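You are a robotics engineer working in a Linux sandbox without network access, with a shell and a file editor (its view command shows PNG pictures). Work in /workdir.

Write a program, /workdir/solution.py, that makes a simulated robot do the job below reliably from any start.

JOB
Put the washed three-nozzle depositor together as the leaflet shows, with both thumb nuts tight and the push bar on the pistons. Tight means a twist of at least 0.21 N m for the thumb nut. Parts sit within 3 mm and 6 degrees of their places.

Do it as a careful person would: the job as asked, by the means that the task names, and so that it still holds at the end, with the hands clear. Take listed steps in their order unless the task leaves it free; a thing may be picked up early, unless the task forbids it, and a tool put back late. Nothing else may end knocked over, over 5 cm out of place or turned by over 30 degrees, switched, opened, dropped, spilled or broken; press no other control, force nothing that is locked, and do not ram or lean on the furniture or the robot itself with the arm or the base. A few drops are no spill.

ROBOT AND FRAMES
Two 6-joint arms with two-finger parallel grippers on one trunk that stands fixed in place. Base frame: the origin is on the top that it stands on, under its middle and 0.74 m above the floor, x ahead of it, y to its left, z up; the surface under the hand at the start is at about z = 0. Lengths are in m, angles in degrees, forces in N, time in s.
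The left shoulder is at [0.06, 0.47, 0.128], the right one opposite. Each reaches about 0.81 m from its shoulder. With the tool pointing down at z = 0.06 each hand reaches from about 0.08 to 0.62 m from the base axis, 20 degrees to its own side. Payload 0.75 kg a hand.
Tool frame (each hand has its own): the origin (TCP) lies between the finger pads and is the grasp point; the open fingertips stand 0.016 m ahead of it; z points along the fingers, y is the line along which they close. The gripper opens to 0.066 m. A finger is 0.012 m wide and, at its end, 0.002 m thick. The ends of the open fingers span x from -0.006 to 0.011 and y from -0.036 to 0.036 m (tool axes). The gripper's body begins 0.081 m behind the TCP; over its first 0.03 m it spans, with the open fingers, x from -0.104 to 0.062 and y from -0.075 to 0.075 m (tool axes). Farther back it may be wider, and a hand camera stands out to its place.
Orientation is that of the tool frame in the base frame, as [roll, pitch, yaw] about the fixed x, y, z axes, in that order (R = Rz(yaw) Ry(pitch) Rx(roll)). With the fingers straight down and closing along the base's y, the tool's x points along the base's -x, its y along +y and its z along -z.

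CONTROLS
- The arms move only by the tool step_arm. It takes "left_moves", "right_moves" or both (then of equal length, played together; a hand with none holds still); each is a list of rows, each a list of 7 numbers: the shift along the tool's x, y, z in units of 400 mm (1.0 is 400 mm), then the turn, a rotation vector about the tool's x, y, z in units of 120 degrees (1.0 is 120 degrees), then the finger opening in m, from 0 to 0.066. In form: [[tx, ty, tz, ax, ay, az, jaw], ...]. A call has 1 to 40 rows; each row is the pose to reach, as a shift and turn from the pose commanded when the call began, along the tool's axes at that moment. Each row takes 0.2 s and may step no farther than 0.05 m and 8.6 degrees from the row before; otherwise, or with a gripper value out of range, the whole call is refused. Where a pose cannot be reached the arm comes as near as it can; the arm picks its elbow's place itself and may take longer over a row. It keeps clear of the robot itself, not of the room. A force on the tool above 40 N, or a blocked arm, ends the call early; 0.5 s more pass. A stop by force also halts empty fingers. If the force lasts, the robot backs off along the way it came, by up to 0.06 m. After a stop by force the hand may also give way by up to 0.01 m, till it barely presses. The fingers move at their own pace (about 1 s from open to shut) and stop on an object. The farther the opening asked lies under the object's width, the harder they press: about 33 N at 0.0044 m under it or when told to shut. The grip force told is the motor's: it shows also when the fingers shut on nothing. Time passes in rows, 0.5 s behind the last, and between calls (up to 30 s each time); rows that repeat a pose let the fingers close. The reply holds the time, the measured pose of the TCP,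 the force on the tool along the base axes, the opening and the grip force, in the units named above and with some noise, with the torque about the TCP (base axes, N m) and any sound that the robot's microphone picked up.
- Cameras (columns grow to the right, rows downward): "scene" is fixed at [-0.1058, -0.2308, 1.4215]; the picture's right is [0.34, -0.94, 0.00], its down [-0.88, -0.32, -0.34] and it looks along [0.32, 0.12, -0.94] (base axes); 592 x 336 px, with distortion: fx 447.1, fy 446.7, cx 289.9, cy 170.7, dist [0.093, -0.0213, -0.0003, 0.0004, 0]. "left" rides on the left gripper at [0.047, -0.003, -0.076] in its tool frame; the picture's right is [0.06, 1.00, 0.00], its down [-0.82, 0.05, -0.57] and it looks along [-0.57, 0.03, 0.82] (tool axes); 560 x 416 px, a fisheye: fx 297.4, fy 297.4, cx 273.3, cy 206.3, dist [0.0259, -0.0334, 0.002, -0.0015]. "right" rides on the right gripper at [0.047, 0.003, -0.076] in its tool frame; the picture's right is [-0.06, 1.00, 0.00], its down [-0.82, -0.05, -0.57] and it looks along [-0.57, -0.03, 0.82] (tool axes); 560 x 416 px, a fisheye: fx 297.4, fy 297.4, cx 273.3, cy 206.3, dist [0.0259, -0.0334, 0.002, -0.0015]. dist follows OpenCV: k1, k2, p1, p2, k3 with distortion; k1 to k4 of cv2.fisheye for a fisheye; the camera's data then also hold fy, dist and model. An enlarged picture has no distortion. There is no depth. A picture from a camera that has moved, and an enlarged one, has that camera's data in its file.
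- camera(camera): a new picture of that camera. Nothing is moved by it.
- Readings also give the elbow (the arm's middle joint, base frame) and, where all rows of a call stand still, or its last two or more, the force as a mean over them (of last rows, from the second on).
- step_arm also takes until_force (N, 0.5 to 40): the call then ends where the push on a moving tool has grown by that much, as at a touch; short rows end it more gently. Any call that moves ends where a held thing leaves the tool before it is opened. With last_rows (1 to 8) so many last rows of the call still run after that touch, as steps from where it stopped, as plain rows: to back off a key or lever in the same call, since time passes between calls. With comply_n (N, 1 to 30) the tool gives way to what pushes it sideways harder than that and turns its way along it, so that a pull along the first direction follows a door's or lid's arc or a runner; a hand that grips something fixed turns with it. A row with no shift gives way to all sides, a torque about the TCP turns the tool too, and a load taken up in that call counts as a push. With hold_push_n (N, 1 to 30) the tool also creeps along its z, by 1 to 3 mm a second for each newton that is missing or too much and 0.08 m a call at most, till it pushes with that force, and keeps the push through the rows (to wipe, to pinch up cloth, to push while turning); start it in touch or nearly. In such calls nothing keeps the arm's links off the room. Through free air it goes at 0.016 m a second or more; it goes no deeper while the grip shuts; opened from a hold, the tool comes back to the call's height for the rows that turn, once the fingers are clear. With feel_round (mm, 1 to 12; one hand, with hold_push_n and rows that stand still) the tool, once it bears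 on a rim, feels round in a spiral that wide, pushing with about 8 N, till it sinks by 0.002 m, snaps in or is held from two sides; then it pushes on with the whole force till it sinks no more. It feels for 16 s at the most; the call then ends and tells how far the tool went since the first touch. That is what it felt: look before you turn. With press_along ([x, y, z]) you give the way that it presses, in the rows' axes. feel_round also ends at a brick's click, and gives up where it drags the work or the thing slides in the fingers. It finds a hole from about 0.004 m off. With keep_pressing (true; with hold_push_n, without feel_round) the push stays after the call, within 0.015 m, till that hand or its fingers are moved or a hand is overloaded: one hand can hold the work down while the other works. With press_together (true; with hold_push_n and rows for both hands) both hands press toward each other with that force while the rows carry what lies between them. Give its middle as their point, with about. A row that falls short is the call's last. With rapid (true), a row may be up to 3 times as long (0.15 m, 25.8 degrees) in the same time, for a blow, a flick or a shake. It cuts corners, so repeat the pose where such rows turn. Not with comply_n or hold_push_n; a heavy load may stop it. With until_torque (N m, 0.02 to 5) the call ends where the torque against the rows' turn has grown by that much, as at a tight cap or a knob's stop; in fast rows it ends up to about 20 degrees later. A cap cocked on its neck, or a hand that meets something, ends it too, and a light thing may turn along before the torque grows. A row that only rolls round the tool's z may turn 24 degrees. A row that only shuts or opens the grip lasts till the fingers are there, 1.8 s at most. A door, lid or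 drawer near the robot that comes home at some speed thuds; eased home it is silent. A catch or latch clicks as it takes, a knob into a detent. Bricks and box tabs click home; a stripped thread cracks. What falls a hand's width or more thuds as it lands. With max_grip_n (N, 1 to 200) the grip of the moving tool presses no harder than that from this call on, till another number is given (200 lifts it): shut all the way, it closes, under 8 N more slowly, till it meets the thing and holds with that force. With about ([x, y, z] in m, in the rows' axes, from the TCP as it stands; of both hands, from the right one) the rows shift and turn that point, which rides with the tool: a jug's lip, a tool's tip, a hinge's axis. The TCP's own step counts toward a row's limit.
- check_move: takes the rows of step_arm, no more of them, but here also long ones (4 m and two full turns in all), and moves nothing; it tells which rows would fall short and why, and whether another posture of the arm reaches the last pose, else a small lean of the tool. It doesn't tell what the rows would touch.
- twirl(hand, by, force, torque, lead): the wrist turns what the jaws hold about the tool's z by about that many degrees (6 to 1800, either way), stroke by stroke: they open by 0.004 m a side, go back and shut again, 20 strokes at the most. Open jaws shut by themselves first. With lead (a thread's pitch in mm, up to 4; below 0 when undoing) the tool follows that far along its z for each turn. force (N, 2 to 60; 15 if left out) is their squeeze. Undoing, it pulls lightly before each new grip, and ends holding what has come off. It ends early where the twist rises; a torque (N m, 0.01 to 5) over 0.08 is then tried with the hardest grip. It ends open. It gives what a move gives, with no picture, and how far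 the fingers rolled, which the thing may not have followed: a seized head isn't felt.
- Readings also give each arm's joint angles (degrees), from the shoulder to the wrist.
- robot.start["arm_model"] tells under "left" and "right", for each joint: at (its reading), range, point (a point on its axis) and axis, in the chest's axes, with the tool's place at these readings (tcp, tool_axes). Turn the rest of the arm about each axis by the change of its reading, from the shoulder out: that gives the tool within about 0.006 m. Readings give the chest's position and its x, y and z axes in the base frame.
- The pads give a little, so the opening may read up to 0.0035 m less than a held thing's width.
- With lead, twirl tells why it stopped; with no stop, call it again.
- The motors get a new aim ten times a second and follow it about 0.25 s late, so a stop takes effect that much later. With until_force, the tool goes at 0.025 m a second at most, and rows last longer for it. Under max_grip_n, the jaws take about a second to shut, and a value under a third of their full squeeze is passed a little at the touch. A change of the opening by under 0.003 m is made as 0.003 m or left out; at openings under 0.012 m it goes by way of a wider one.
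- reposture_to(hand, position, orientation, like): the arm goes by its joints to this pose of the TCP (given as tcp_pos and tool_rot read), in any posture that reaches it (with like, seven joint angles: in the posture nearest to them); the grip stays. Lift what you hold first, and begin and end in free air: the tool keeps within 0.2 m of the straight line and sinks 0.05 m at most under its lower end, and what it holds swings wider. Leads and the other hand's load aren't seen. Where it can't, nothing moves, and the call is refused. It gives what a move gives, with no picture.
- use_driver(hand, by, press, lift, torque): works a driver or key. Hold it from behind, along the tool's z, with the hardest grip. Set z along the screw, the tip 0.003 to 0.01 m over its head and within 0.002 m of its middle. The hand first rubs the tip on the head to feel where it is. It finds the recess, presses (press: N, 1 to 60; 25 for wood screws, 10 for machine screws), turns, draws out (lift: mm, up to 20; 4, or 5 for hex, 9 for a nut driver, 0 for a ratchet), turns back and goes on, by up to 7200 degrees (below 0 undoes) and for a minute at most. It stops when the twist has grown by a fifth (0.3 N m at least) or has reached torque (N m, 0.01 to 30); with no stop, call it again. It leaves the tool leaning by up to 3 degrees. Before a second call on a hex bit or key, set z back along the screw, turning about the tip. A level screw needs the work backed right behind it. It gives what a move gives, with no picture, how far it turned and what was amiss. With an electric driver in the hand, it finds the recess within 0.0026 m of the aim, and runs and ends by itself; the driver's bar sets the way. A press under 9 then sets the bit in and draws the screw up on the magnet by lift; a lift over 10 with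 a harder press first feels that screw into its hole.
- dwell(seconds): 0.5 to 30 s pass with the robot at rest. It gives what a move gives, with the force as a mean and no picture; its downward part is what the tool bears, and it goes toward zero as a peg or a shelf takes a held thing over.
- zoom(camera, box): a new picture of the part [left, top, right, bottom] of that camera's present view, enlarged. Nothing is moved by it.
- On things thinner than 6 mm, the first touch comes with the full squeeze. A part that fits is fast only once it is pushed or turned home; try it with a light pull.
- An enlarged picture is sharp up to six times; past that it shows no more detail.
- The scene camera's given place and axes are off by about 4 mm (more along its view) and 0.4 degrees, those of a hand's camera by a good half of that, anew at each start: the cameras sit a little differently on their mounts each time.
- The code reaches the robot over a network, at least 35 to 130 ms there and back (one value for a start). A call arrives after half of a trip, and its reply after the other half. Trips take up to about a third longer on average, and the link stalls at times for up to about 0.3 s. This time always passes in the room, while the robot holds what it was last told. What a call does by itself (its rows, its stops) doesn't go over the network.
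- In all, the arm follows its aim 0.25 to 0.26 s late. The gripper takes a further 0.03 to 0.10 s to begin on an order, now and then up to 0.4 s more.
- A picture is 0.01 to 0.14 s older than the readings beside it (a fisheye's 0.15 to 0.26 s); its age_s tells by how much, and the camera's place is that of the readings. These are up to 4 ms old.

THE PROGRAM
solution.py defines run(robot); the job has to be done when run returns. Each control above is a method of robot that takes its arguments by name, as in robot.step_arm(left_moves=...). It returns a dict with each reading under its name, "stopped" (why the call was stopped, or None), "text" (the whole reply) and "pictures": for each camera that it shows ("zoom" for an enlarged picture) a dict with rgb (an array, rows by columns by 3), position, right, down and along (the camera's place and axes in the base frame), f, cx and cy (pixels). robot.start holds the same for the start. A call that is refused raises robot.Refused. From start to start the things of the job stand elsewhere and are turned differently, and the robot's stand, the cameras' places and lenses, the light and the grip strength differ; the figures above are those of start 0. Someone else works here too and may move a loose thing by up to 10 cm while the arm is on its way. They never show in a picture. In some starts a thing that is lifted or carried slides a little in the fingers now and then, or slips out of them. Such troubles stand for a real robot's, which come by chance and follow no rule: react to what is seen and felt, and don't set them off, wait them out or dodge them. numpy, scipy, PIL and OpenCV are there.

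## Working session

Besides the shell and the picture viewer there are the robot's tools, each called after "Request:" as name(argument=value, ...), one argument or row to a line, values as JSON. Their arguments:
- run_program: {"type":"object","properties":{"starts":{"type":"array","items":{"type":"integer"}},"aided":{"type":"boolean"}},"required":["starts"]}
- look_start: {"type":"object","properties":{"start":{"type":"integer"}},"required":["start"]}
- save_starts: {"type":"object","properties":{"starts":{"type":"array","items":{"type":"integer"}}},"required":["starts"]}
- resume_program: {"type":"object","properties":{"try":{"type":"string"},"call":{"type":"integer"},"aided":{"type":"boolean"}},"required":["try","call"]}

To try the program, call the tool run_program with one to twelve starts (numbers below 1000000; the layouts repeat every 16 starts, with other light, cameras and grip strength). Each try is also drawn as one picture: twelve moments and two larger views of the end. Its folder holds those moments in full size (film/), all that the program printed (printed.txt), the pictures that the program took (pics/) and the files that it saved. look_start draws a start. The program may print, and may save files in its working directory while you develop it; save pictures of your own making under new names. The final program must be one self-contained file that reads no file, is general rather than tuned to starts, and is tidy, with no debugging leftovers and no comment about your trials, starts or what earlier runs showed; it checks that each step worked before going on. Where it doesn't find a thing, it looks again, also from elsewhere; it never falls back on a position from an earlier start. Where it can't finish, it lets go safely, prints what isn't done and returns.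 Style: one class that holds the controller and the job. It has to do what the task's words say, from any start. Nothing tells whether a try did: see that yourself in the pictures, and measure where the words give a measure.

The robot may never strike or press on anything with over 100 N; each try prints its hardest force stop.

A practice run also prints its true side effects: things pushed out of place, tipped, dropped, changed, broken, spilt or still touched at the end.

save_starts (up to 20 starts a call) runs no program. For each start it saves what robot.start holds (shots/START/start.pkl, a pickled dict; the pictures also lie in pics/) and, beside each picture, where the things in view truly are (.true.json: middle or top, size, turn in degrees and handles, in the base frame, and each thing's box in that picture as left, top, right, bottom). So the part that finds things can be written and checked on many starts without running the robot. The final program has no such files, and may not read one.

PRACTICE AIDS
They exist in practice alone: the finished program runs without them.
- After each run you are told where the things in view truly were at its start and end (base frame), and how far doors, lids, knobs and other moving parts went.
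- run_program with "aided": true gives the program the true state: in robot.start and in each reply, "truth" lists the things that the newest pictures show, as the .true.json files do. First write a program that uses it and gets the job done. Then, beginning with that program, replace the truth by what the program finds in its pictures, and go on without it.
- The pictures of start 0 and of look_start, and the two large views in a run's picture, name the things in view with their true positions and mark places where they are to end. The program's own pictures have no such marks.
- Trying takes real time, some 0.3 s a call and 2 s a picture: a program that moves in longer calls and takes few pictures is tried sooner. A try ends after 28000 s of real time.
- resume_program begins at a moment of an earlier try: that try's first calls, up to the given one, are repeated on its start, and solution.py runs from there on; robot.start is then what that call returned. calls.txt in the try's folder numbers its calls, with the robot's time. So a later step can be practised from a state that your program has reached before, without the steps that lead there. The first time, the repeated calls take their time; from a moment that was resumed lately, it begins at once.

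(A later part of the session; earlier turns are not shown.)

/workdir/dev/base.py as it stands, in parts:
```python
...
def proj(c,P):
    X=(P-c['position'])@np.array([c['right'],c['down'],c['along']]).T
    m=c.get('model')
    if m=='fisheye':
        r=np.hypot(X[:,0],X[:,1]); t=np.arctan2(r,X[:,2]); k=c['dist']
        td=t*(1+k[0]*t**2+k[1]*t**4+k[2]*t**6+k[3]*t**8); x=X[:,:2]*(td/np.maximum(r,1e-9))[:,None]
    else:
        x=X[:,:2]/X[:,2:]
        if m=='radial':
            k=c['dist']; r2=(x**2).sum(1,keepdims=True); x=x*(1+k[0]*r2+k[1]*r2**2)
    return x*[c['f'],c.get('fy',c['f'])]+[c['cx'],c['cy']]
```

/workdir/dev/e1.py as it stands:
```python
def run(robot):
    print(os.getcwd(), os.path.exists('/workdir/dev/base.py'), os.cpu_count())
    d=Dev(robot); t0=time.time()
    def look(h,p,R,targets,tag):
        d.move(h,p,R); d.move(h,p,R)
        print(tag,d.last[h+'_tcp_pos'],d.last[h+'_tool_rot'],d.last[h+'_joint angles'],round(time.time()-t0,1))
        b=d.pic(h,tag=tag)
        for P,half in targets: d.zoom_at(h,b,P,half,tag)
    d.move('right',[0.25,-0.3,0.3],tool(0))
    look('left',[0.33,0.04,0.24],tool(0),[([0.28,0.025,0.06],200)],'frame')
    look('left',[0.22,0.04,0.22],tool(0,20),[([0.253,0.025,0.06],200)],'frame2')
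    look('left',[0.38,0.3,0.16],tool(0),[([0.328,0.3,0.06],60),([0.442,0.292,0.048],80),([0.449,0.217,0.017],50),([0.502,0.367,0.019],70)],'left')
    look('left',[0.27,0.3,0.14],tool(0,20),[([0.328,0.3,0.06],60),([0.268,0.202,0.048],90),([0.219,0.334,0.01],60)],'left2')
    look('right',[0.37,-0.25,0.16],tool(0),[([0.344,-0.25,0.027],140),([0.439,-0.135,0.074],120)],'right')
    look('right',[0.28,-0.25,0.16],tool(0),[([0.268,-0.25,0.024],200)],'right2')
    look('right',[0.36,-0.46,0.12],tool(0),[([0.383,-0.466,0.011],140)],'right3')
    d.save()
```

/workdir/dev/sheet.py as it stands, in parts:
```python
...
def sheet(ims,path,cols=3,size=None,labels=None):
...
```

View /workdir/pics/s1.png

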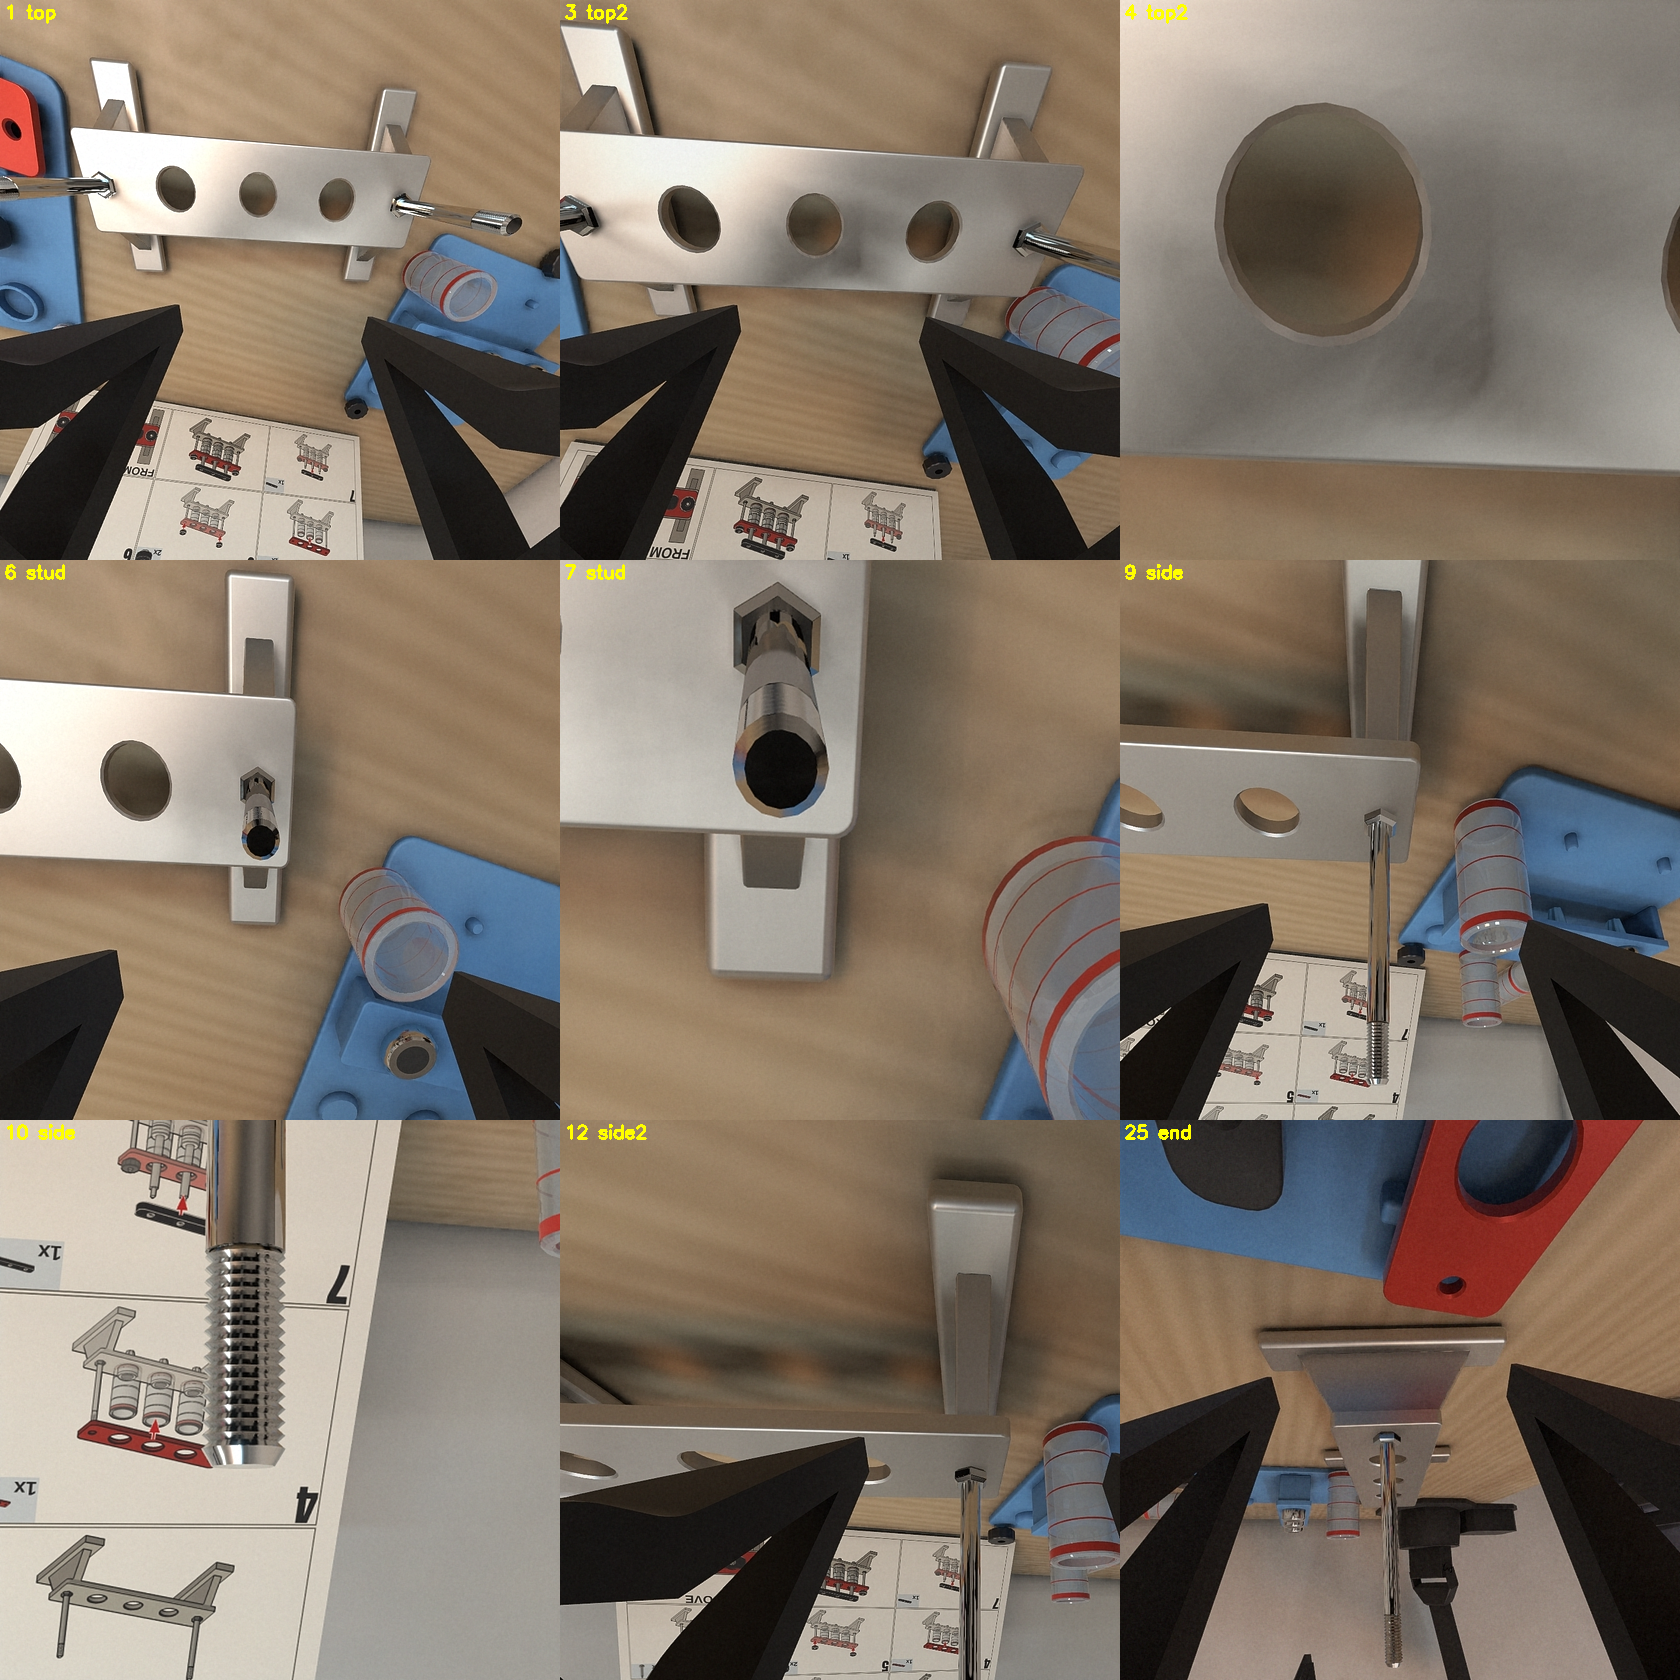

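View /workdir/pics/s.png

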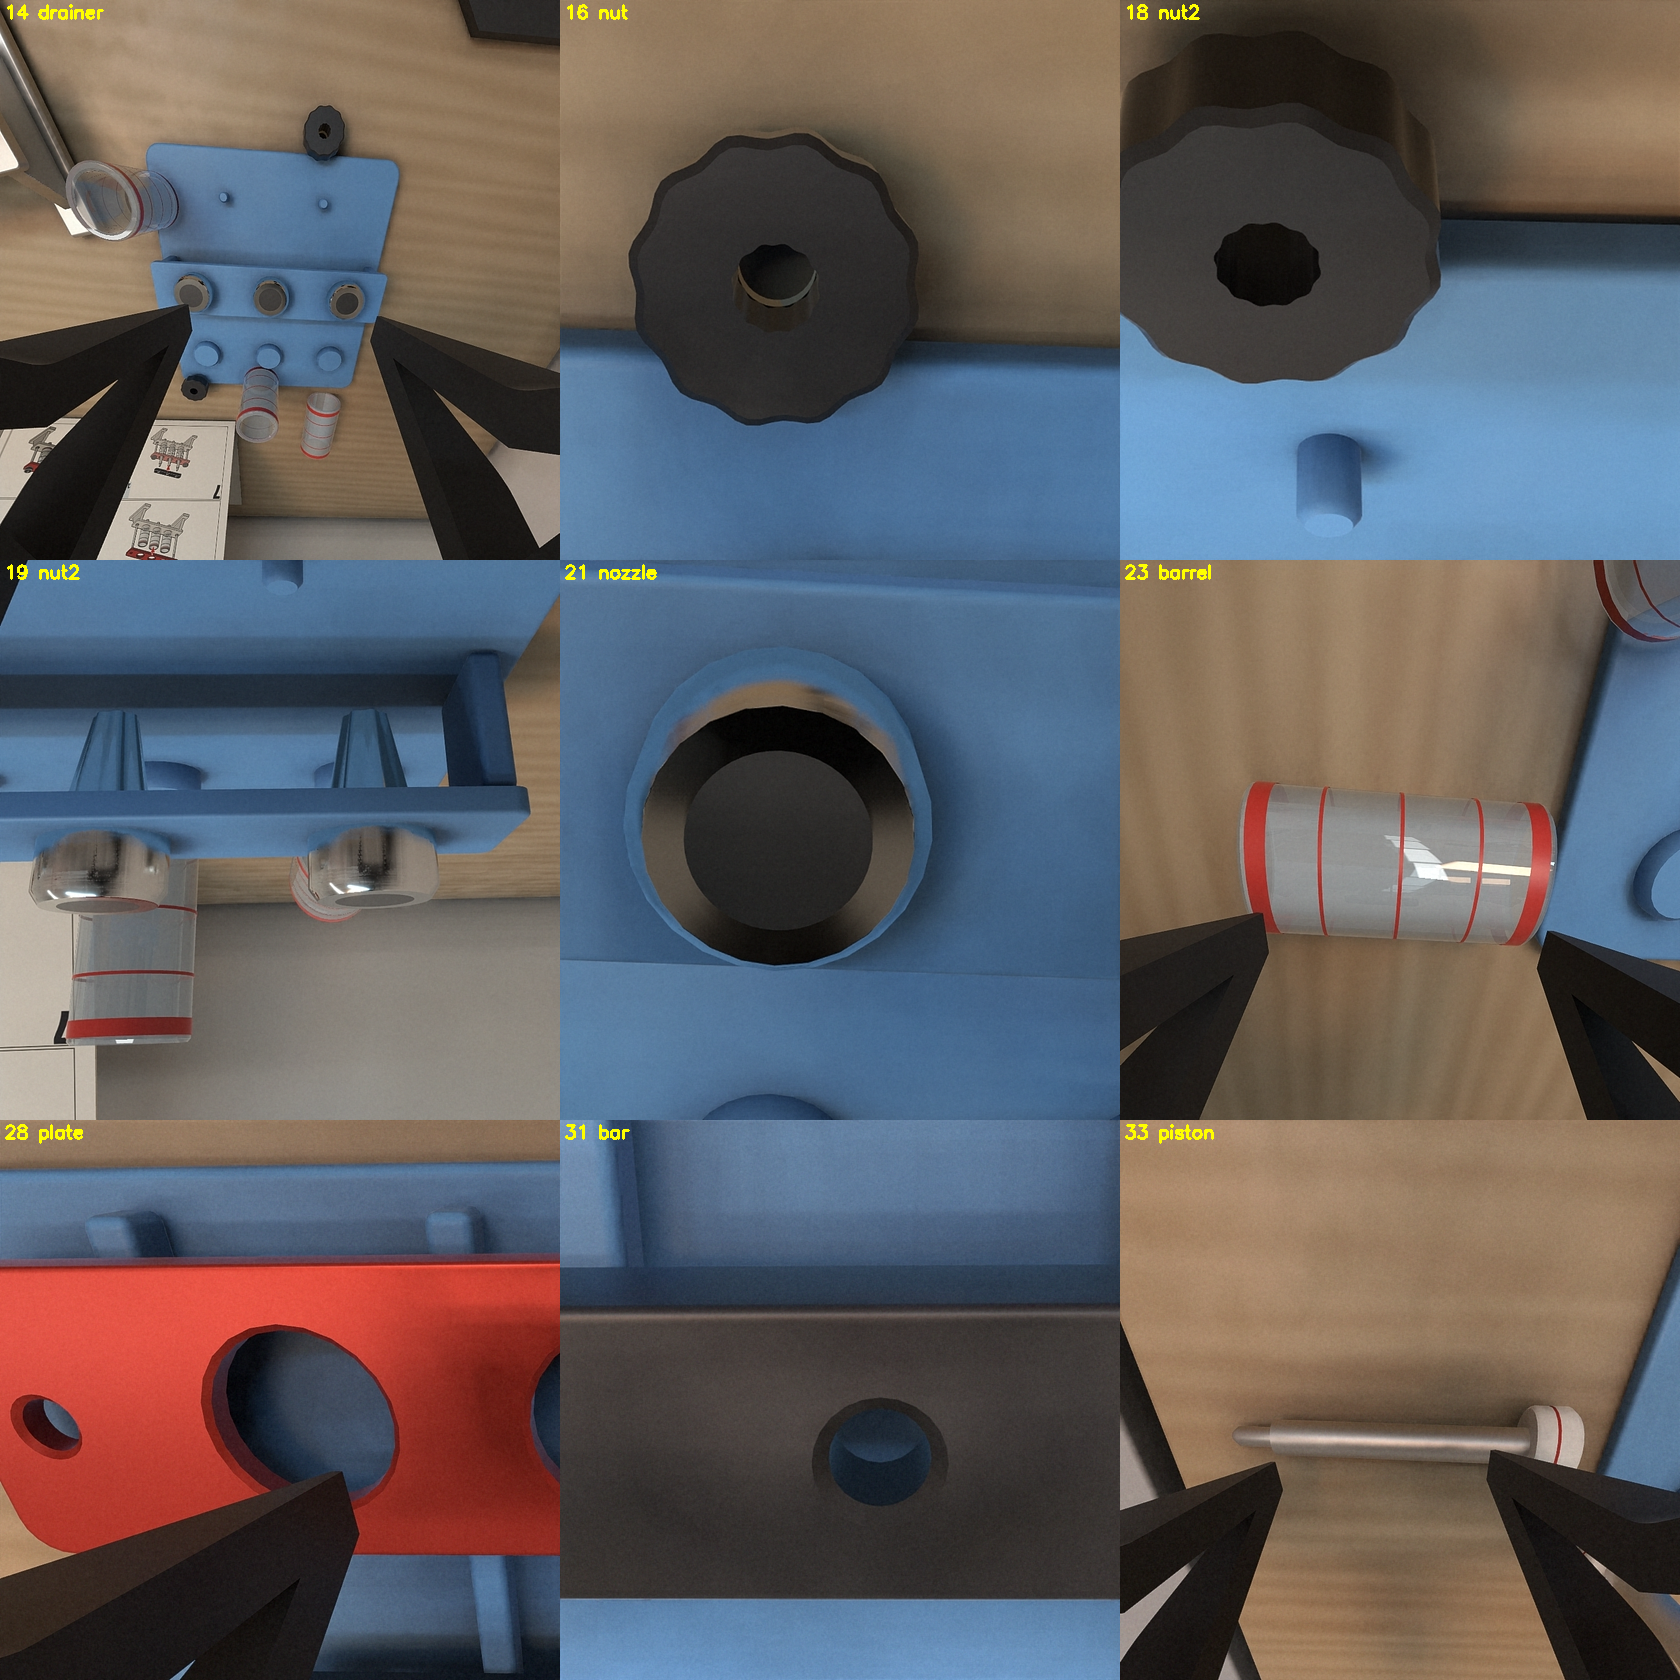

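```bash
cd /workdir
cat > dev/a_geom.py <<'E'
import itertools
from types import SimpleNamespace as Record

import cv2
import numpy as np
from scipy.spatial import ConvexHull
from scipy.spatial.transform import Rotation

MM = 0.001
DEG = np.pi / 180
X, Y, Z = np.eye(3)


# ---------------------------------------------------------------- poses

def unit(v):
    v = np.asarray(v, float)
    return v / np.maximum(np.linalg.norm(v, axis=-1, keepdims=True), 1e-12)


def turn(vector):
    return cv2.Rodrigues(np.asarray(vector, float))[0]


def turn_vector(R):
    return Rotation.from_matrix(R).as_rotvec()


def pose(p=(0, 0, 0), R=np.eye(3)):
    T = np.eye(4)
    T[:3, :3], T[:3, 3] = R, p
    return T


def inverse(T):
    return pose(-T[:3, :3].T @ T[:3, 3], T[:3, :3].T)


def apply(T, points):
    return np.asarray(points, float) @ T[:3, :3].T + T[:3, 3]


def shifted(T, offset):
    return pose(T[:3, 3] + offset, T[:3, :3])


def nudged(T, step):
    """T moved by step[:3] and turned about its own origin by step[3:], both in the outer axes."""
    return pose(T[:3, 3] + step[:3], turn(step[3:]) @ T[:3, :3])


def step_between(A, B):
    """The step with nudged(A, step) == B."""
    return np.r_[B[:3, 3] - A[:3, 3], turn_vector(B[:3, :3] @ A[:3, :3].T)]


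def swing(a, b):
    """The shortest rotation that takes direction a to direction b."""
    axis = np.cross(a, b)
    if np.linalg.norm(axis) < 1e-9:
        axis = 1e-9 * unit(np.cross(a, X if abs(a[0]) < 0.9 else Y))
    return turn(unit(axis) * np.arctan2(np.linalg.norm(axis), np.dot(a, b)))


def angle(a, b):
    return float(np.arctan2(np.linalg.norm(np.cross(a, b)), np.dot(a, b)))


def flat_pose(x, y, yaw, z=0.0):
    return pose((x, y, z), turn(Z * yaw))


def yaw_of(T):
    return float(np.arctan2(T[1, 0], T[0, 0]))


# ---------------------------------------------------------------- shapes (drawn in mm)
# A shape is a table of short edge pieces, for fitting to pictures, and a list of convex
# solids, for occlusion and clearance. A row of the table holds the piece's middle, its
# span, the normals of its two faces, the direction out of its ink, the ink, and whether
# it shows as an outline, as a crease or as both.

ANY, RED, BLUE, DARK, WHITE = range(5)
OUTLINE, CREASE = 1, 2


def edge_rows(a, b, n1, n2, out, ink, shows, spacing=2.5):
    count = np.ceil(np.linalg.norm(b - a, axis=1) / spacing - 0.013).astype(int).clip(0)
    i = np.repeat(np.arange(len(a)), count)
    along = (np.arange(len(i)) - (np.cumsum(count) - count)[i] + 0.5) / count[i]
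    return np.column_stack([(a[i] + (b - a)[i] * along[:, None]) * MM, (b - a)[i] / count[i, None] * MM,
                            n1[i], n2[i], unit(out[i]), np.full(len(i), ink), np.full(len(i), shows)])


def rounded_rectangle(half_x, half_y, radius, centre=(0, 0)):
    a = np.concatenate([np.linspace(k, k + 1, 7) for k in range(4)]) * np.pi / 2
    normal = np.column_stack([np.cos(a), np.sin(a)])
    corner = np.repeat([[1, 1], [-1, 1], [-1, -1], [1, -1]], 7, axis=0) * [half_x - radius, half_y - radius]
    return corner + radius * normal + centre, normal


def circle(centre=(0, 0), hole=False, sides=48):
    """An outline of no size: the offsets of a profile round it are radii (negative ones for a hole)."""
    a = np.arange(sides) * 2 * np.pi / sides
    return np.tile(np.asarray(centre, float), (sides, 1)), np.column_stack([np.cos(a), np.sin(a)]) * (-1 if hole else 1)


def sweep(outline, profile, ink=ANY, creases=(), hidden=(), spacing=2.5):
    """Edges of a wall with the profile [(offset, z), ...], from the bottom up, drawn round an outline."""
    points, normal = outline
    profile = np.asarray(profile, float)
    rings = [np.column_stack([points + offset * normal, np.full(len(points), z)]) for offset, z in profile]
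    slopes = np.vstack([[1, 0], unit(np.diff(profile, axis=0)), [-1, 0]])
    between = unit(normal + np.roll(normal, -1, axis=0))
    faces = [np.column_stack([dz * between, np.full(len(points), -dr)]) for dr, dz in slopes]
    rows = []
    for k, ring in enumerate(rings):
        convex = slopes[k, 0] * slopes[k + 1, 1] - slopes[k, 1] * slopes[k + 1, 0] > 0
        piece = (ring, np.roll(ring, -1, axis=0), faces[k], faces[k + 1], faces[k] + faces[k + 1])
        if convex and k not in hidden:
            rows.append(edge_rows(*piece, ink, OUTLINE, spacing))
        if k in creases:
            rows.append(edge_rows(*piece, ANY, CREASE, spacing))
        if k and profile[k, 1] - profile[k - 1, 1] > 2 and np.cross(np.r_[ring[1, :2] - ring[0, :2], 0], faces[k][0])[2] < 0:
            before = np.roll(faces[k], 1, axis=0)
            rows.append(edge_rows(rings[k - 1], ring, before, faces[k], before + faces[k], ink, OUTLINE, spacing))
    return np.vstack(rows)


def painted(radius, z, out, ink, facing=None):
    """The border of a painted band on a cylinder (out: +1 or -1 along z), or of a disc facing up."""
    radial = np.column_stack([circle()[1], np.zeros(48)])
    ring = radial * radius + Z * z
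    between = unit(radial + np.roll(radial, -1, axis=0))
    normal = between if facing is None else np.tile(facing, (48, 1))
    away = np.tile(Z * out, (48, 1)) if facing is None else between * out
    return edge_rows(ring, np.roll(ring, -1, axis=0), normal, normal, away, ink, CREASE)


def polyhedron(corners, ink=ANY, shows=OUTLINE, spacing=2.5):
    corners = np.asarray(corners, float)
    hull = ConvexHull(corners)
    normals = hull.equations[:, :3]
    found = [(*np.delete(hull.simplices[i], k), i, j) for i in range(len(normals))
             for k, j in enumerate(hull.neighbors[i]) if i < j and normals[i] @ normals[j] < 0.9999]
    a, b, i, j = np.array(found).T
    return edge_rows(corners[a], corners[b], normals[i], normals[j], normals[i] + normals[j], ink, shows, spacing)


def solid(corners, holes=(), opaque=True):
    """A convex solid; holes are (x, y, radius) of bores along z."""
    corners = np.asarray(corners, float) * MM
    planes = np.unique(ConvexHull(corners).equations.round(7), axis=0)
    centre = (corners.min(axis=0) + corners.max(axis=0)) / 2
    return Record(planes=planes, corners=corners, holes=np.reshape(holes, (-1, 3)) * MM, opaque=opaque,
                  centre=centre, radius=np.linalg.norm(corners - centre, axis=1).max())


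def box(xs, ys, zs):
    return list(itertools.product(xs, ys, zs))


def cone(r0, z0, r1, z1, centre=(0, 0), sides=16):
    ring = circle(sides=sides)[1]
    return np.vstack([np.column_stack([ring * r + centre, np.full(sides, z)]) for r, z in ((r0, z0), (r1, z1))])


def slab(half_x, half_y, radius, z0, z1, centre=(0, 0)):
    points = rounded_rectangle(half_x, half_y, radius, centre)[0].reshape(4, 7, 2)[:, ::3].reshape(-1, 2)
    return [(x, y, z) for x, y in points for z in (z0, z1)]


def shape(edges, solids):
    return Record(edges=np.vstack(edges), solids=solids)


def bevelled(z0, z1, bevel):
    return [(-bevel, z0), (0, z0 + bevel), (0, z1 - bevel), (-bevel, z1)]


def bore(radius, z0, z1, chamfer):
    return [(-radius - chamfer, z0), (-radius, z0 + chamfer), (-radius, z1 - chamfer), (-radius - chamfer, z1)]

E
cat > dev/c_vision.py <<'E'

# ---------------------------------------------------------------- pictures

INKS = np.array([[0, 0, 0], [0.7, -1.4, 0.7], [-0.6, 0, 0.6], [-1 / 3, -1 / 3, -1 / 3], [0.4, 0.2, 0.4]], np.float32)


def view_of(picture):
    """An enlarged (pinhole) picture, brought to a common brightness."""
    rgb = picture["rgb"].astype(np.float32)
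    rgb *= 170 / np.clip(np.percentile(rgb[::4, ::4].mean(axis=2), 85), 90, 230)
    return Record(rgb=cv2.GaussianBlur(rgb, (0, 0), 0.8), f=picture["f"], fields={},
                  centre=np.array([picture["cx"], picture["cy"]]) - 0.5, size=np.array(rgb.shape[1::-1]))


def project(view, camera, points):
    local = (points - camera[:3, 3]) @ camera[:3, :3]
    return local[..., :2] / np.maximum(local[..., 2:], 1e-4) * view.f + view.centre, local[..., 2]


def rays(view, camera, pixels):
    pixels = np.asarray(pixels, float)
    return unit(np.concatenate([(pixels - view.centre) / view.f, np.ones_like(pixels[..., :1])], -1)) @ camera[:3, :3].T


def blocked(eye, points, bodies):
    """Which points are hidden from the eye by the solids of these (pose, solids) pairs."""
    hidden = np.zeros(len(points), bool)
    for T, solids in bodies:
        start = (eye - T[:3, 3]) @ T[:3, :3]
        span = (points - eye) @ T[:3, :3]
        length = np.linalg.norm(span, axis=1)
        way = span / length[:, None]
        for part in solids:
            to_centre = part.centre - start
            near = np.flatnonzero(~hidden & (to_centre @ to_centre - (way @ to_centre).clip(0, length) ** 2 < part.radius ** 2))
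            if not (part.opaque and len(near)):
                continue
            rate = way[near] @ part.planes[:, :3].T
            rate[np.abs(rate) < 1e-9] = 1e-9
            at = -(part.planes[:, :3] @ start + part.planes[:, 3] + 0.3 * MM) / rate
            enter = np.where(rate < 0, at, 0).max(axis=1)
            leave = np.minimum(np.where(rate > 0, at, 9).min(axis=1), length[near] - 2 * MM)
            hit = enter < leave
            for x, y, radius in part.holes:
                hit &= np.maximum(*(np.linalg.norm(start[:2] + way[near, :2] * t[:, None] - (x, y), axis=1)
                                    for t in (enter, leave))) > radius + 0.3 * MM
            hidden[near[hit]] = True
    return hidden


def visible_edges(view, camera, T, edges, bodies, pitch=5.0, most=420):
    """The rows of an edge table that show in the view, thinned out, and a weight for each."""
    sight = unit((camera[:3, 3] - T[:3, 3]) @ T[:3, :3] - edges[:, :3])
    f1, f2 = (sight * edges[:, 6:9]).sum(axis=1), (sight * edges[:, 9:12]).sum(axis=1)
    shows = edges[:, 16].astype(int)
    index = np.flatnonzero((f1 * f2 < 0) & (shows & OUTLINE > 0) | (np.minimum(f1, f2) > 0.1) & (shows & CREASE > 0))
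    points = apply(T, edges[index, :3])
    at, depth = project(view, camera, points)
    keep = (depth > 0.01) & (at > 3).all(axis=1) & (at < view.size - 4).all(axis=1)
    keep[keep] = ~blocked(camera[:3, 3], points[keep], bodies)
    index, at = index[keep], at[keep]
    length = np.linalg.norm(project(view, camera, apply(T, edges[index, :3] + edges[index, 3:6]))[0] - at, axis=1)
    share = np.minimum(length / max(pitch, length.sum() / most), 1)
    index = index[np.diff(np.floor(np.cumsum(share) + 0.5), prepend=0) > 0]
    return index


def edge_normals(view, camera, T, rows):
    """Places, pixels and outward normals in the picture of edge rows."""
    points = apply(T, rows[:, :3])
    at = project(view, camera, points)[0]
    along = unit(project(view, camera, points + 0.01 * rows[:, 3:6] @ T[:3, :3].T)[0] - at)
    out = project(view, camera, points + 0.1 * MM * rows[:, 12:15] @ T[:3, :3].T)[0] - at
    normal = along[:, ::-1] * [1, -1]
    return points, at, normal * np.where((normal * out).sum(axis=1) < 0, -1, 1)[:, None]


def direction_fields(view, blur):
    """For each ink, at half size: where edges run which way, as cosine and sine of twice the angle."""
    if 0 not in view.fields:
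        gx, gy = (cv2.Sobel(view.rgb, cv2.CV_32F, *order, scale=1 / 8) for order in ((1, 0), (0, 1)))
        layers = []
        for ink, mix in enumerate(INKS):
            if ink in (RED, BLUE):
                x, y = gx @ mix, gy @ mix
                xx, xy, yy = x * x, x * y, y * y
            else:
                if ink != ANY:
                    layers.append(layers[ANY])
                    continue
                mean = np.full(3, 1 / 3, np.float32)
                xx, xy, yy = (gx * gx) @ mean, (gx * gy) @ mean, (gy * gy) @ mean
            norm = xx + yy + 30
            layers.append(cv2.resize(np.dstack([(xx - yy) / norm, 2 * xy / norm]), None, fx=0.5, fy=0.5, interpolation=cv2.INTER_AREA))
        view.fields[0] = layers
    if blur not in view.fields:
        padded = [cv2.copyMakeBorder(cv2.GaussianBlur(layer, (0, 0), blur / 2), 1, 1, 1, 1, cv2.BORDER_CONSTANT, value=0)
                  for layer in view.fields[0]]
        view.fields[blur] = np.stack(padded) * np.float32(np.hypot(1, blur / 2))
    return view.fields[blur]


def edge_agreement(view, pixels, normal, ink, blur):
    """How well edges of the picture lie at the pixels (..., n, 2) and across the normals."""
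    fields = direction_fields(view, blur)
    rows, columns = fields.shape[1:3]
    u = np.clip(pixels[..., 0] * 0.5 + 1.25, 0, columns - 1).astype(np.int32)
    v = np.clip(pixels[..., 1] * 0.5 + 1.25, 0, rows - 1).astype(np.int32)
    found = fields.reshape(-1, 2).view(np.complex64)[:, 0].take((ink * rows + v) * columns + u)
    nx, ny = normal[..., 0].astype(np.float32), normal[..., 1].astype(np.float32)
    return found.real * (nx * nx - ny * ny) + found.imag * (2 * nx * ny)


def edge_profiles(view, at, normal, ink, reach):
    """Strength of an edge of the right ink at each step along the normals, and its exact place where it peaks."""
    steps = np.arange(-reach - 2, reach + 3, dtype=np.float32)
    line = at[:, None] + normal[:, None] * steps[:, None]
    along = normal[:, None, ::-1] * [1, -1]
    colour = sum(cv2.remap(view.rgb, (line + k * along).astype(np.float32), None, cv2.INTER_LINEAR,
                           borderMode=cv2.BORDER_REPLICATE) for k in (-1.5, 0, 1.5)) / 3
    change = (colour[:, 2:] - colour[:, :-2]) / 2
    strength = np.where((ink == ANY)[:, None], np.sqrt((change ** 2).mean(axis=2)),
                        -np.einsum("nsc,nc->ns", change, INKS[ink]))
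    before, here, after = strength[:, :-2], strength[:, 1:-1], strength[:, 2:]
    peak = (here > before) & (here >= after) & (here > 1.2)
    place = steps[2:-2] + np.where(peak, 0.5 * (before - after) / np.minimum(before - 2 * here + after, -1e-6), 0)
    return np.where(peak, here ** 2 / (here ** 2 + 16), 0), place

E
cat > dev/cal_shapes.py <<'E'
import sys; sys.path.insert(0,'/workdir/dev')
from a_geom import *
exec(open('/workdir/dev/c_vision.py').read())
def frame(d):
    e=[sweep(rounded_rectangle(116,d['dw'],d['dr']),bevelled(d['dz0'],d['dz1'],d['bev']))]
    holes=[(x,0,d['hr']) for x in(-d['hp'],0,d['hp'])]
    s=[solid(slab(116,d['dw'],d['dr'],d['dz0'],d['dz1']),holes)]
    for x,_,r in holes: e.append(sweep(circle((x,0),True,24),bore(r,d['dz0'],d['dz1'],d['hc']),creases=(3,)))
    for g in(-1,1):
        e.append(sweep(rounded_rectangle(d['fw'],70,d['fr'],(g*d['fx'],0)),bevelled(0,d['fz'],d['fb'])))
        s.append(solid(slab(d['fw'],70,d['fr'],0,d['fz'],(g*d['fx'],0))))
        leg=[(g*d['fx']+a*d['lt'],b*w,z) for a in(-1,1) for b in(-1,1) for w,z in((d['lw0'],d['fz']),(d['lw1'],d['dz0']))]
        e.append(polyhedron(leg)); s.append(solid(leg))
        e.append(sweep(circle((g*d['sp'],0)),[(d['sr'],d['dz1']+5),(d['sr'],d['sz']-1),(d['sr']-1,d['sz'])],hidden=(0,)))
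        s.append(solid(cone(4,d['dz1'],4,d['sz'],(g*d['sp'],0)))); s.append(solid(cone(7.5,d['dz1'],7.5,d['dz1']+5,(g*d['sp'],0))))
    return shape(e,s)
FR=dict(dw=30,dr=4,dz0=52,dz1=60,bev=0.6,hr=12,hp=54,hc=0.8,fw=10,fr=2,fx=102,fz=8,fb=1,lt=4,lw0=46,lw1=26,sp=102,sr=4,sz=171)
def cam_of(p):
    R=np.array([p['right'],p['down'],p['along']]).T; u,_,vt=np.linalg.svd(R); return pose(p['position'],u@vt)
def draw(p,cam,items,scale=1,extra=()):
    v=view_of(p); im=cv2.resize(p['rgb'],None,fx=scale,fy=scale,interpolation=cv2.INTER_CUBIC)
    bodies=[(T,s.solids) for T,s in items]+list(extra)
    for T,s in items:
        i=visible_edges(v,cam,T,s.edges,bodies,pitch=4/scale,most=1500)
        at=(project(v,cam,apply(T,s.edges[i,:3]))[0]+0.5)*scale-0.5
        for (x,y),k in zip(at,s.edges[i,15]): cv2.circle(im,(int(x*16),int(y*16)),10,[(0,255,0),(0,255,255),(255,255,0),(255,0,255),(255,0,0)][int(k)],-1,cv2.LINE_AA,4)
    return im
def cam_jac(v,cam,P):
    at=project(v,cam,P)[0]
    return np.stack([(project(v,nudged(cam,np.eye(6)[k]*1e-6),P)[0]-at)/1e-6 for k in range(6)],-1)
def coarse(v,cam,items,sig,rng=np.random.default_rng(0)):
    bodies=[(T,s.solids) for T,s in items]; A=[]
    for T,s in items:
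        i=visible_edges(v,cam,T,s.edges,bodies,most=250); A.append((*edge_normals(v,cam,T,s.edges[i]),s.edges[i,15].astype(int)))
    P,at,n,ink=[np.concatenate(x) for x in zip(*A)]
    J=(cam_jac(v,cam,P)*sig).astype(np.float32)
    H=np.einsum('nak,nal->kl',J,J)/len(J)
    z=rng.normal(size=(6000,6))
    for blur,keep in((10,60),(10,60),(5,40),(5,40),(2.5,20),(2.5,10)):
        sc=edge_agreement(v,at+(z@J.reshape(-1,6).T).reshape(len(z),-1,2),n,ink,blur).mean(1)-0.002*(z**2).sum(1)
        best=z[np.argsort(-sc)[:keep]]
        C=np.linalg.cholesky(np.linalg.inv(H/(blur*0.5)**2+np.eye(6)*4))
        z=np.vstack([best,np.repeat(best,1500//keep,0)+rng.normal(size=(1500//keep*keep,6))@C.T])
    return nudged(cam,best[0]*sig)
def bundle(views,cams,build,d,free,Ts,steps=((8,3),(6,2),(4,1.2),(3,.8),(3,.6),(3,.6)),dsig=2.0,extra=None,csig=np.r_[[.02]*3,[.1]*3],groups=None):
    """views: list of view; groups: index of camera pose for each view"""
    d=dict(d); cams=list(cams); groups=groups or list(range(len(views))); nc=len(cams)
    for reach,sg in steps:
        S=build(d); SS=[build({**d,k:d[k]+1e-4}) for k in free]
        n=6*nc+len(free); H=np.zeros((n,n)); g=np.zeros(n); sup=[]
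        for v,k in zip(views,groups):
            cam=cams[k]; bodies=[(T,s.solids) for T,s in zip(Ts,S)]+(extra(cam) if extra else []); ws=[]
            for m,(T,s) in enumerate(zip(Ts,S)):
                i=visible_edges(v,cam,T,s.edges,bodies,most=800)
                if len(i)==0: continue
                P,at,nr=edge_normals(v,cam,T,s.edges[i]); st,pl=edge_profiles(v,at,nr,s.edges[i,15].astype(int),reach)
                w=st*np.exp(-0.5*(pl/sg/1.5)**2); j=w.argmax(1); r=pl[np.arange(len(j)),j]; w=w.max(1); ws.append(w)
                J=np.zeros((len(i),n)); J[:,6*k:6*k+6]=np.einsum('na,nak->nk',nr,cam_jac(v,cam,P))
                for q,s2 in enumerate(SS):
                    if len(s2[m].edges)==len(s.edges):
                        dd=((project(v,cam,apply(T,s2[m].edges[i,:3]))[0]-at)*nr).sum(1)/1e-4
                        J[:,6*nc+q]=np.where(np.abs(dd)<100,dd,0)
                H+=J.T@(J*w[:,None]); g+=J.T@(w*r)
            sup.append(np.concatenate(ws).mean() if ws else 0)
        H+=np.diag(np.r_[np.tile(1/csig**2,nc),np.full(len(free),1/dsig**2)])*4
        x=np.linalg.solve(H,g)*1.3
        cams=[nudged(c,x[6*k:6*k+6]) for k,c in enumerate(cams)]
        for q,k in enumerate(free): d[k]+=x[6*nc+q]
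    sd=np.sqrt(np.diag(np.linalg.inv(H)))[6*nc:]
    print('support',np.round(sup,2)); print({k:(round(float(d[k]),2),round(float(s),2)) for k,s in zip(free,sd)})
    return cams,d
E
cat > dev/cal1.py <<'E'
from cal_shapes import *
import pickle; from sheet import sheet
L=pickle.load(open('/workdir/runs/005_start2/log.pkl','rb')); L4=pickle.load(open('/workdir/runs/004_start2/log.pkl','rb'))
ps=[L[i] for i in (1,3,6,9,12,25)]+[L4[1],L4[3]]
T=flat_pose(0.253,0.025,-76*DEG); S=frame(FR)
views=[view_of(p) for p in ps]
cams=[coarse(v,cam_of(p),[(T,S)],np.r_[[.006]*3,[3*DEG]*3]) for v,p in zip(views,ps)]
pickle.dump(cams,open('/tmp/c1.pkl','wb'))
sheet([draw(p,c,[(T,S)]) for p,c in zip(ps,cams)][:6],'/workdir/pics/s.png',3)
E
cd dev; time python3 cal1.py
```

```text
real	0m3.210s
user	0m3.884s
sys	0m0.472s
```

View /workdir/pics/s.png

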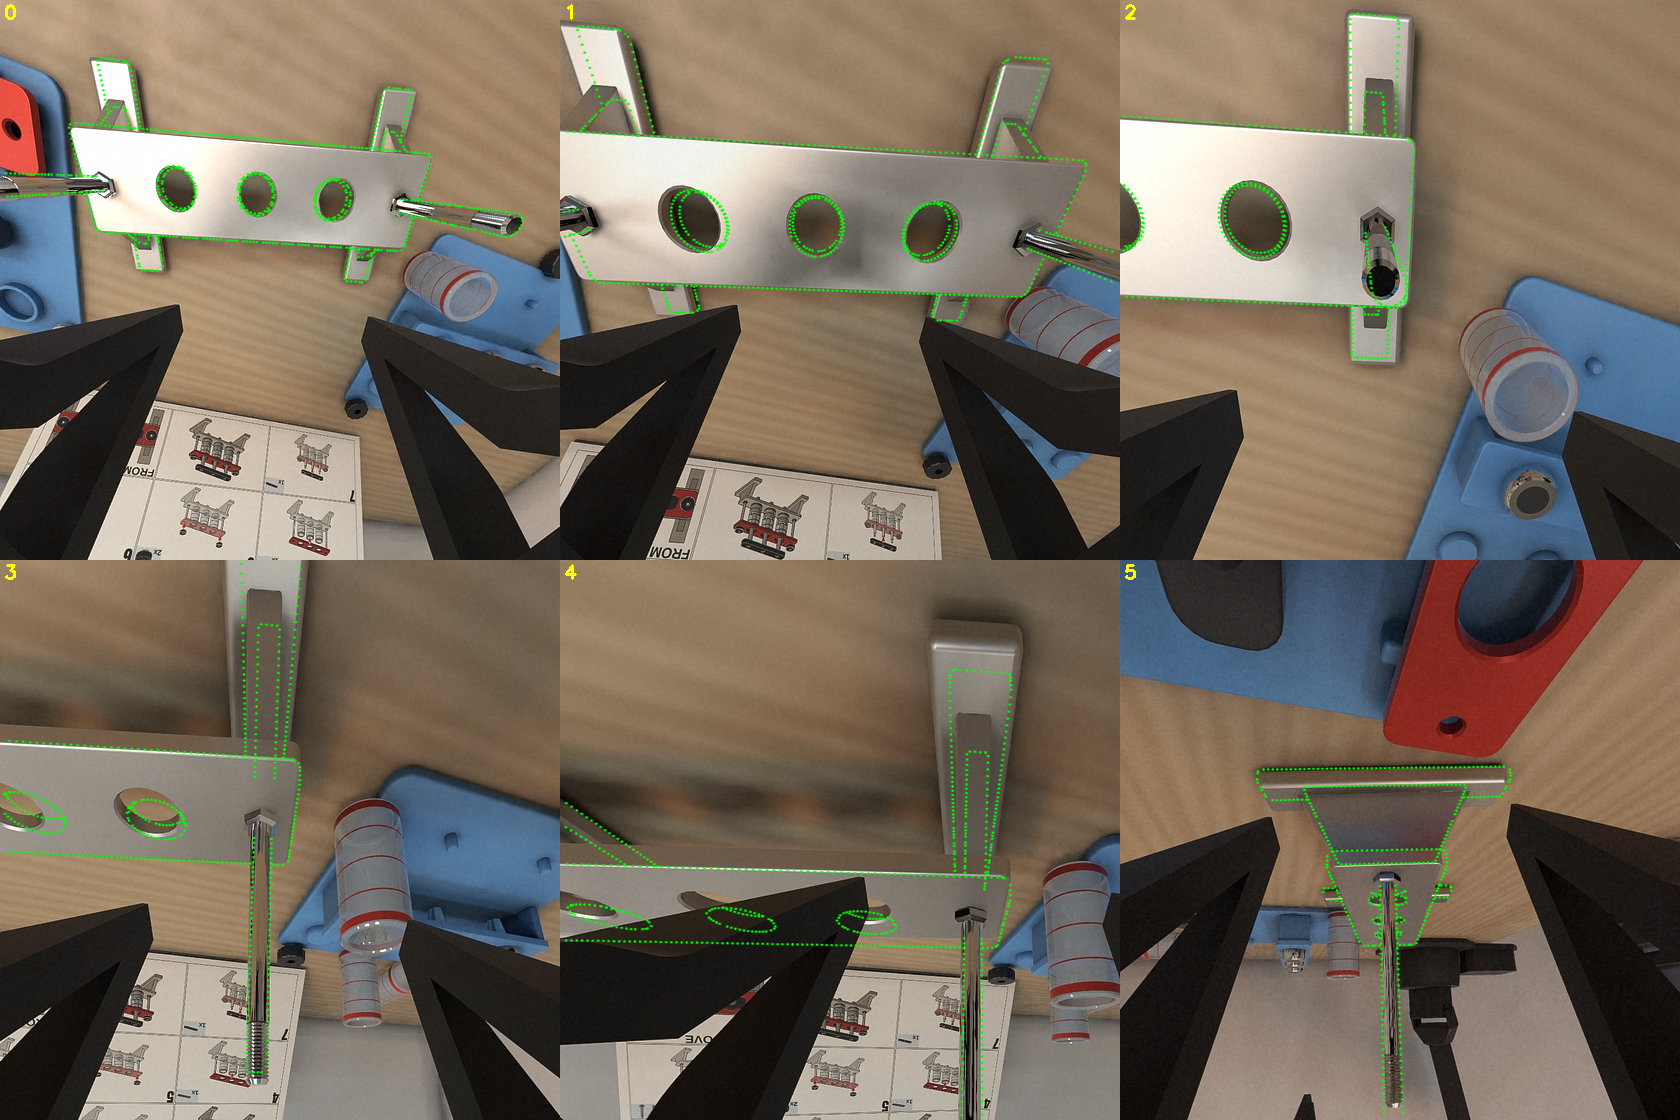

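```bash
cd /workdir/dev; cat > cal1.py <<'E'
from cal_shapes import *
import pickle; from sheet import sheet
L=pickle.load(open('/workdir/runs/005_start2/log.pkl','rb')); L4=pickle.load(open('/workdir/runs/004_start2/log.pkl','rb'))
ps=[L[i] for i in (1,3,6)]+[L4[1],L4[3]]+[L[i] for i in (9,12,25)]
T=flat_pose(0.253,0.025,-76*DEG)
d={**FR,'fw':12,'fx':104,'lt':5,'lw0':50,'dw':29,'hp':55}
views=[view_of(p) for p in ps]
free=[k for k in d if k not in('sz','bev','fb','fr')]
for n in (5,8,8):
    S=frame(d)
    cams=[coarse(v,cam_of(p),[(T,S)],np.r_[[.006]*3,[3*DEG]*3]) for v,p in zip(views[:n],ps)]
    cams,d=bundle(views[:n],cams,lambda d:[frame(d)],d,free,[T],steps=((12,5),(10,4),(8,3),(6,2),(6,2),(4,1.2),(4,1.2),(3,.8),(3,.6),(3,.6)))
S=frame(d)
pickle.dump((cams,d),open('/tmp/c1.pkl','wb'))
for p,c in zip(ps,cams):
    c0=cam_of(p); tcp=pose(p['read'][p['cam']+'_tcp_pos']); E=c@inverse(c0); s=step_between(tcp,E@tcp); print(p['cam'],p['tag'],np.round(s[:3]*1e3,1),np.round(s[3:]/DEG,2))
sheet([draw(p,c,[(T,S)]) for p,c in zip(ps,cams)][2:],'/workdir/pics/s.png',3)
E
time python3 cal1.py
```

```text
support [0.68 0.6  0.67 0.7  0.54]
{'dw': (28.56, 1.0), 'dr': (2.58, 1.0), 'dz0': (55.28, 0.53), 'dz1': (51.69, 1.0), 'hr': (13.66, 1.0), 'hp': (57.7, 1.0), 'hc': (-2.76, 1.0), 'fw': (12.38, 0.05), 'fx': (105.36, 0.11), 'fz': (3.06, 0.27), 'lt': (5.99, 0.07), 'lw0': (51.36, 0.08), 'lw1': (20.71, 0.39), 'sp': (103.45, 0.24), 'sr': (3.96, 0.03)}
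support [0.51 0.45 0.43 0.6  0.42 0.55 0.56 0.62]
{'dw': (37.26, 0.84), 'dr': (3.56, 0.91), 'dz0': (61.34, 0.19), 'dz1': (55.04, 0.81), 'hr': (11.95, 0.92), 'hp': (55.71, 0.97), 'hc': (-4.47, 0.92), 'fw': (6.99, 0.07), 'fx': (103.2, 0.17), 'fz': (2.85, 0.15), 'lt': (6.15, 0.04), 'lw0': (51.0, 0.09), 'lw1': (23.34, 0.23), 'sp': (102.91, 0.19), 'sr': (3.87, 0.02)}
support [0.55 0.46 0.45 0.6  0.5  0.31 0.49 0.62]
{'dw': (37.06, 0.68), 'dr': (4.18, 0.91), 'dz0': (57.49, 0.17), 'dz1': (54.97, 0.67), 'hr': (12.85, 0.88), 'hp': (54.43, 0.83), 'hc': (-3.57, 0.88), 'fw': (9.61, 0.08), 'fx': (102.98, 0.13), 'fz': (2.1, 0.15), 'lt': (7.48, 0.06), 'lw0': (51.17, 0.09), 'lw1': (24.41, 0.25), 'sp': (102.13, 0.17), 'sr': (3.89, 0.02)}
left top [ 5.9 11.5 -6.8] [ 1.83  0.59 -0.54]
left top2 [ 6.7  7.9 -5.4] [ 3.06  0.42 -0.6 ]
left stud [ 8.6  6.  -6.2] [ 2.78  1.46 -2.5 ]
left frame [ 5.1  7.4 -1.8] [ 2.65  0.58 -0.3 ]
left frame2 [  6.   11.5 -11.4] [ 2.82 -0.04  0.34]
left side [-21.7  -6.3   2.6] [ 8.88 -6.86  2.49]
left side2 [-10.    3.9   7.7] [2.67 0.25 0.93]
right end [ 0.7 -9.9  1.4] [-1.05 -0.4   3.15]
real	0m7.733s
user	0m11.631s
sys	0m0.459s
```

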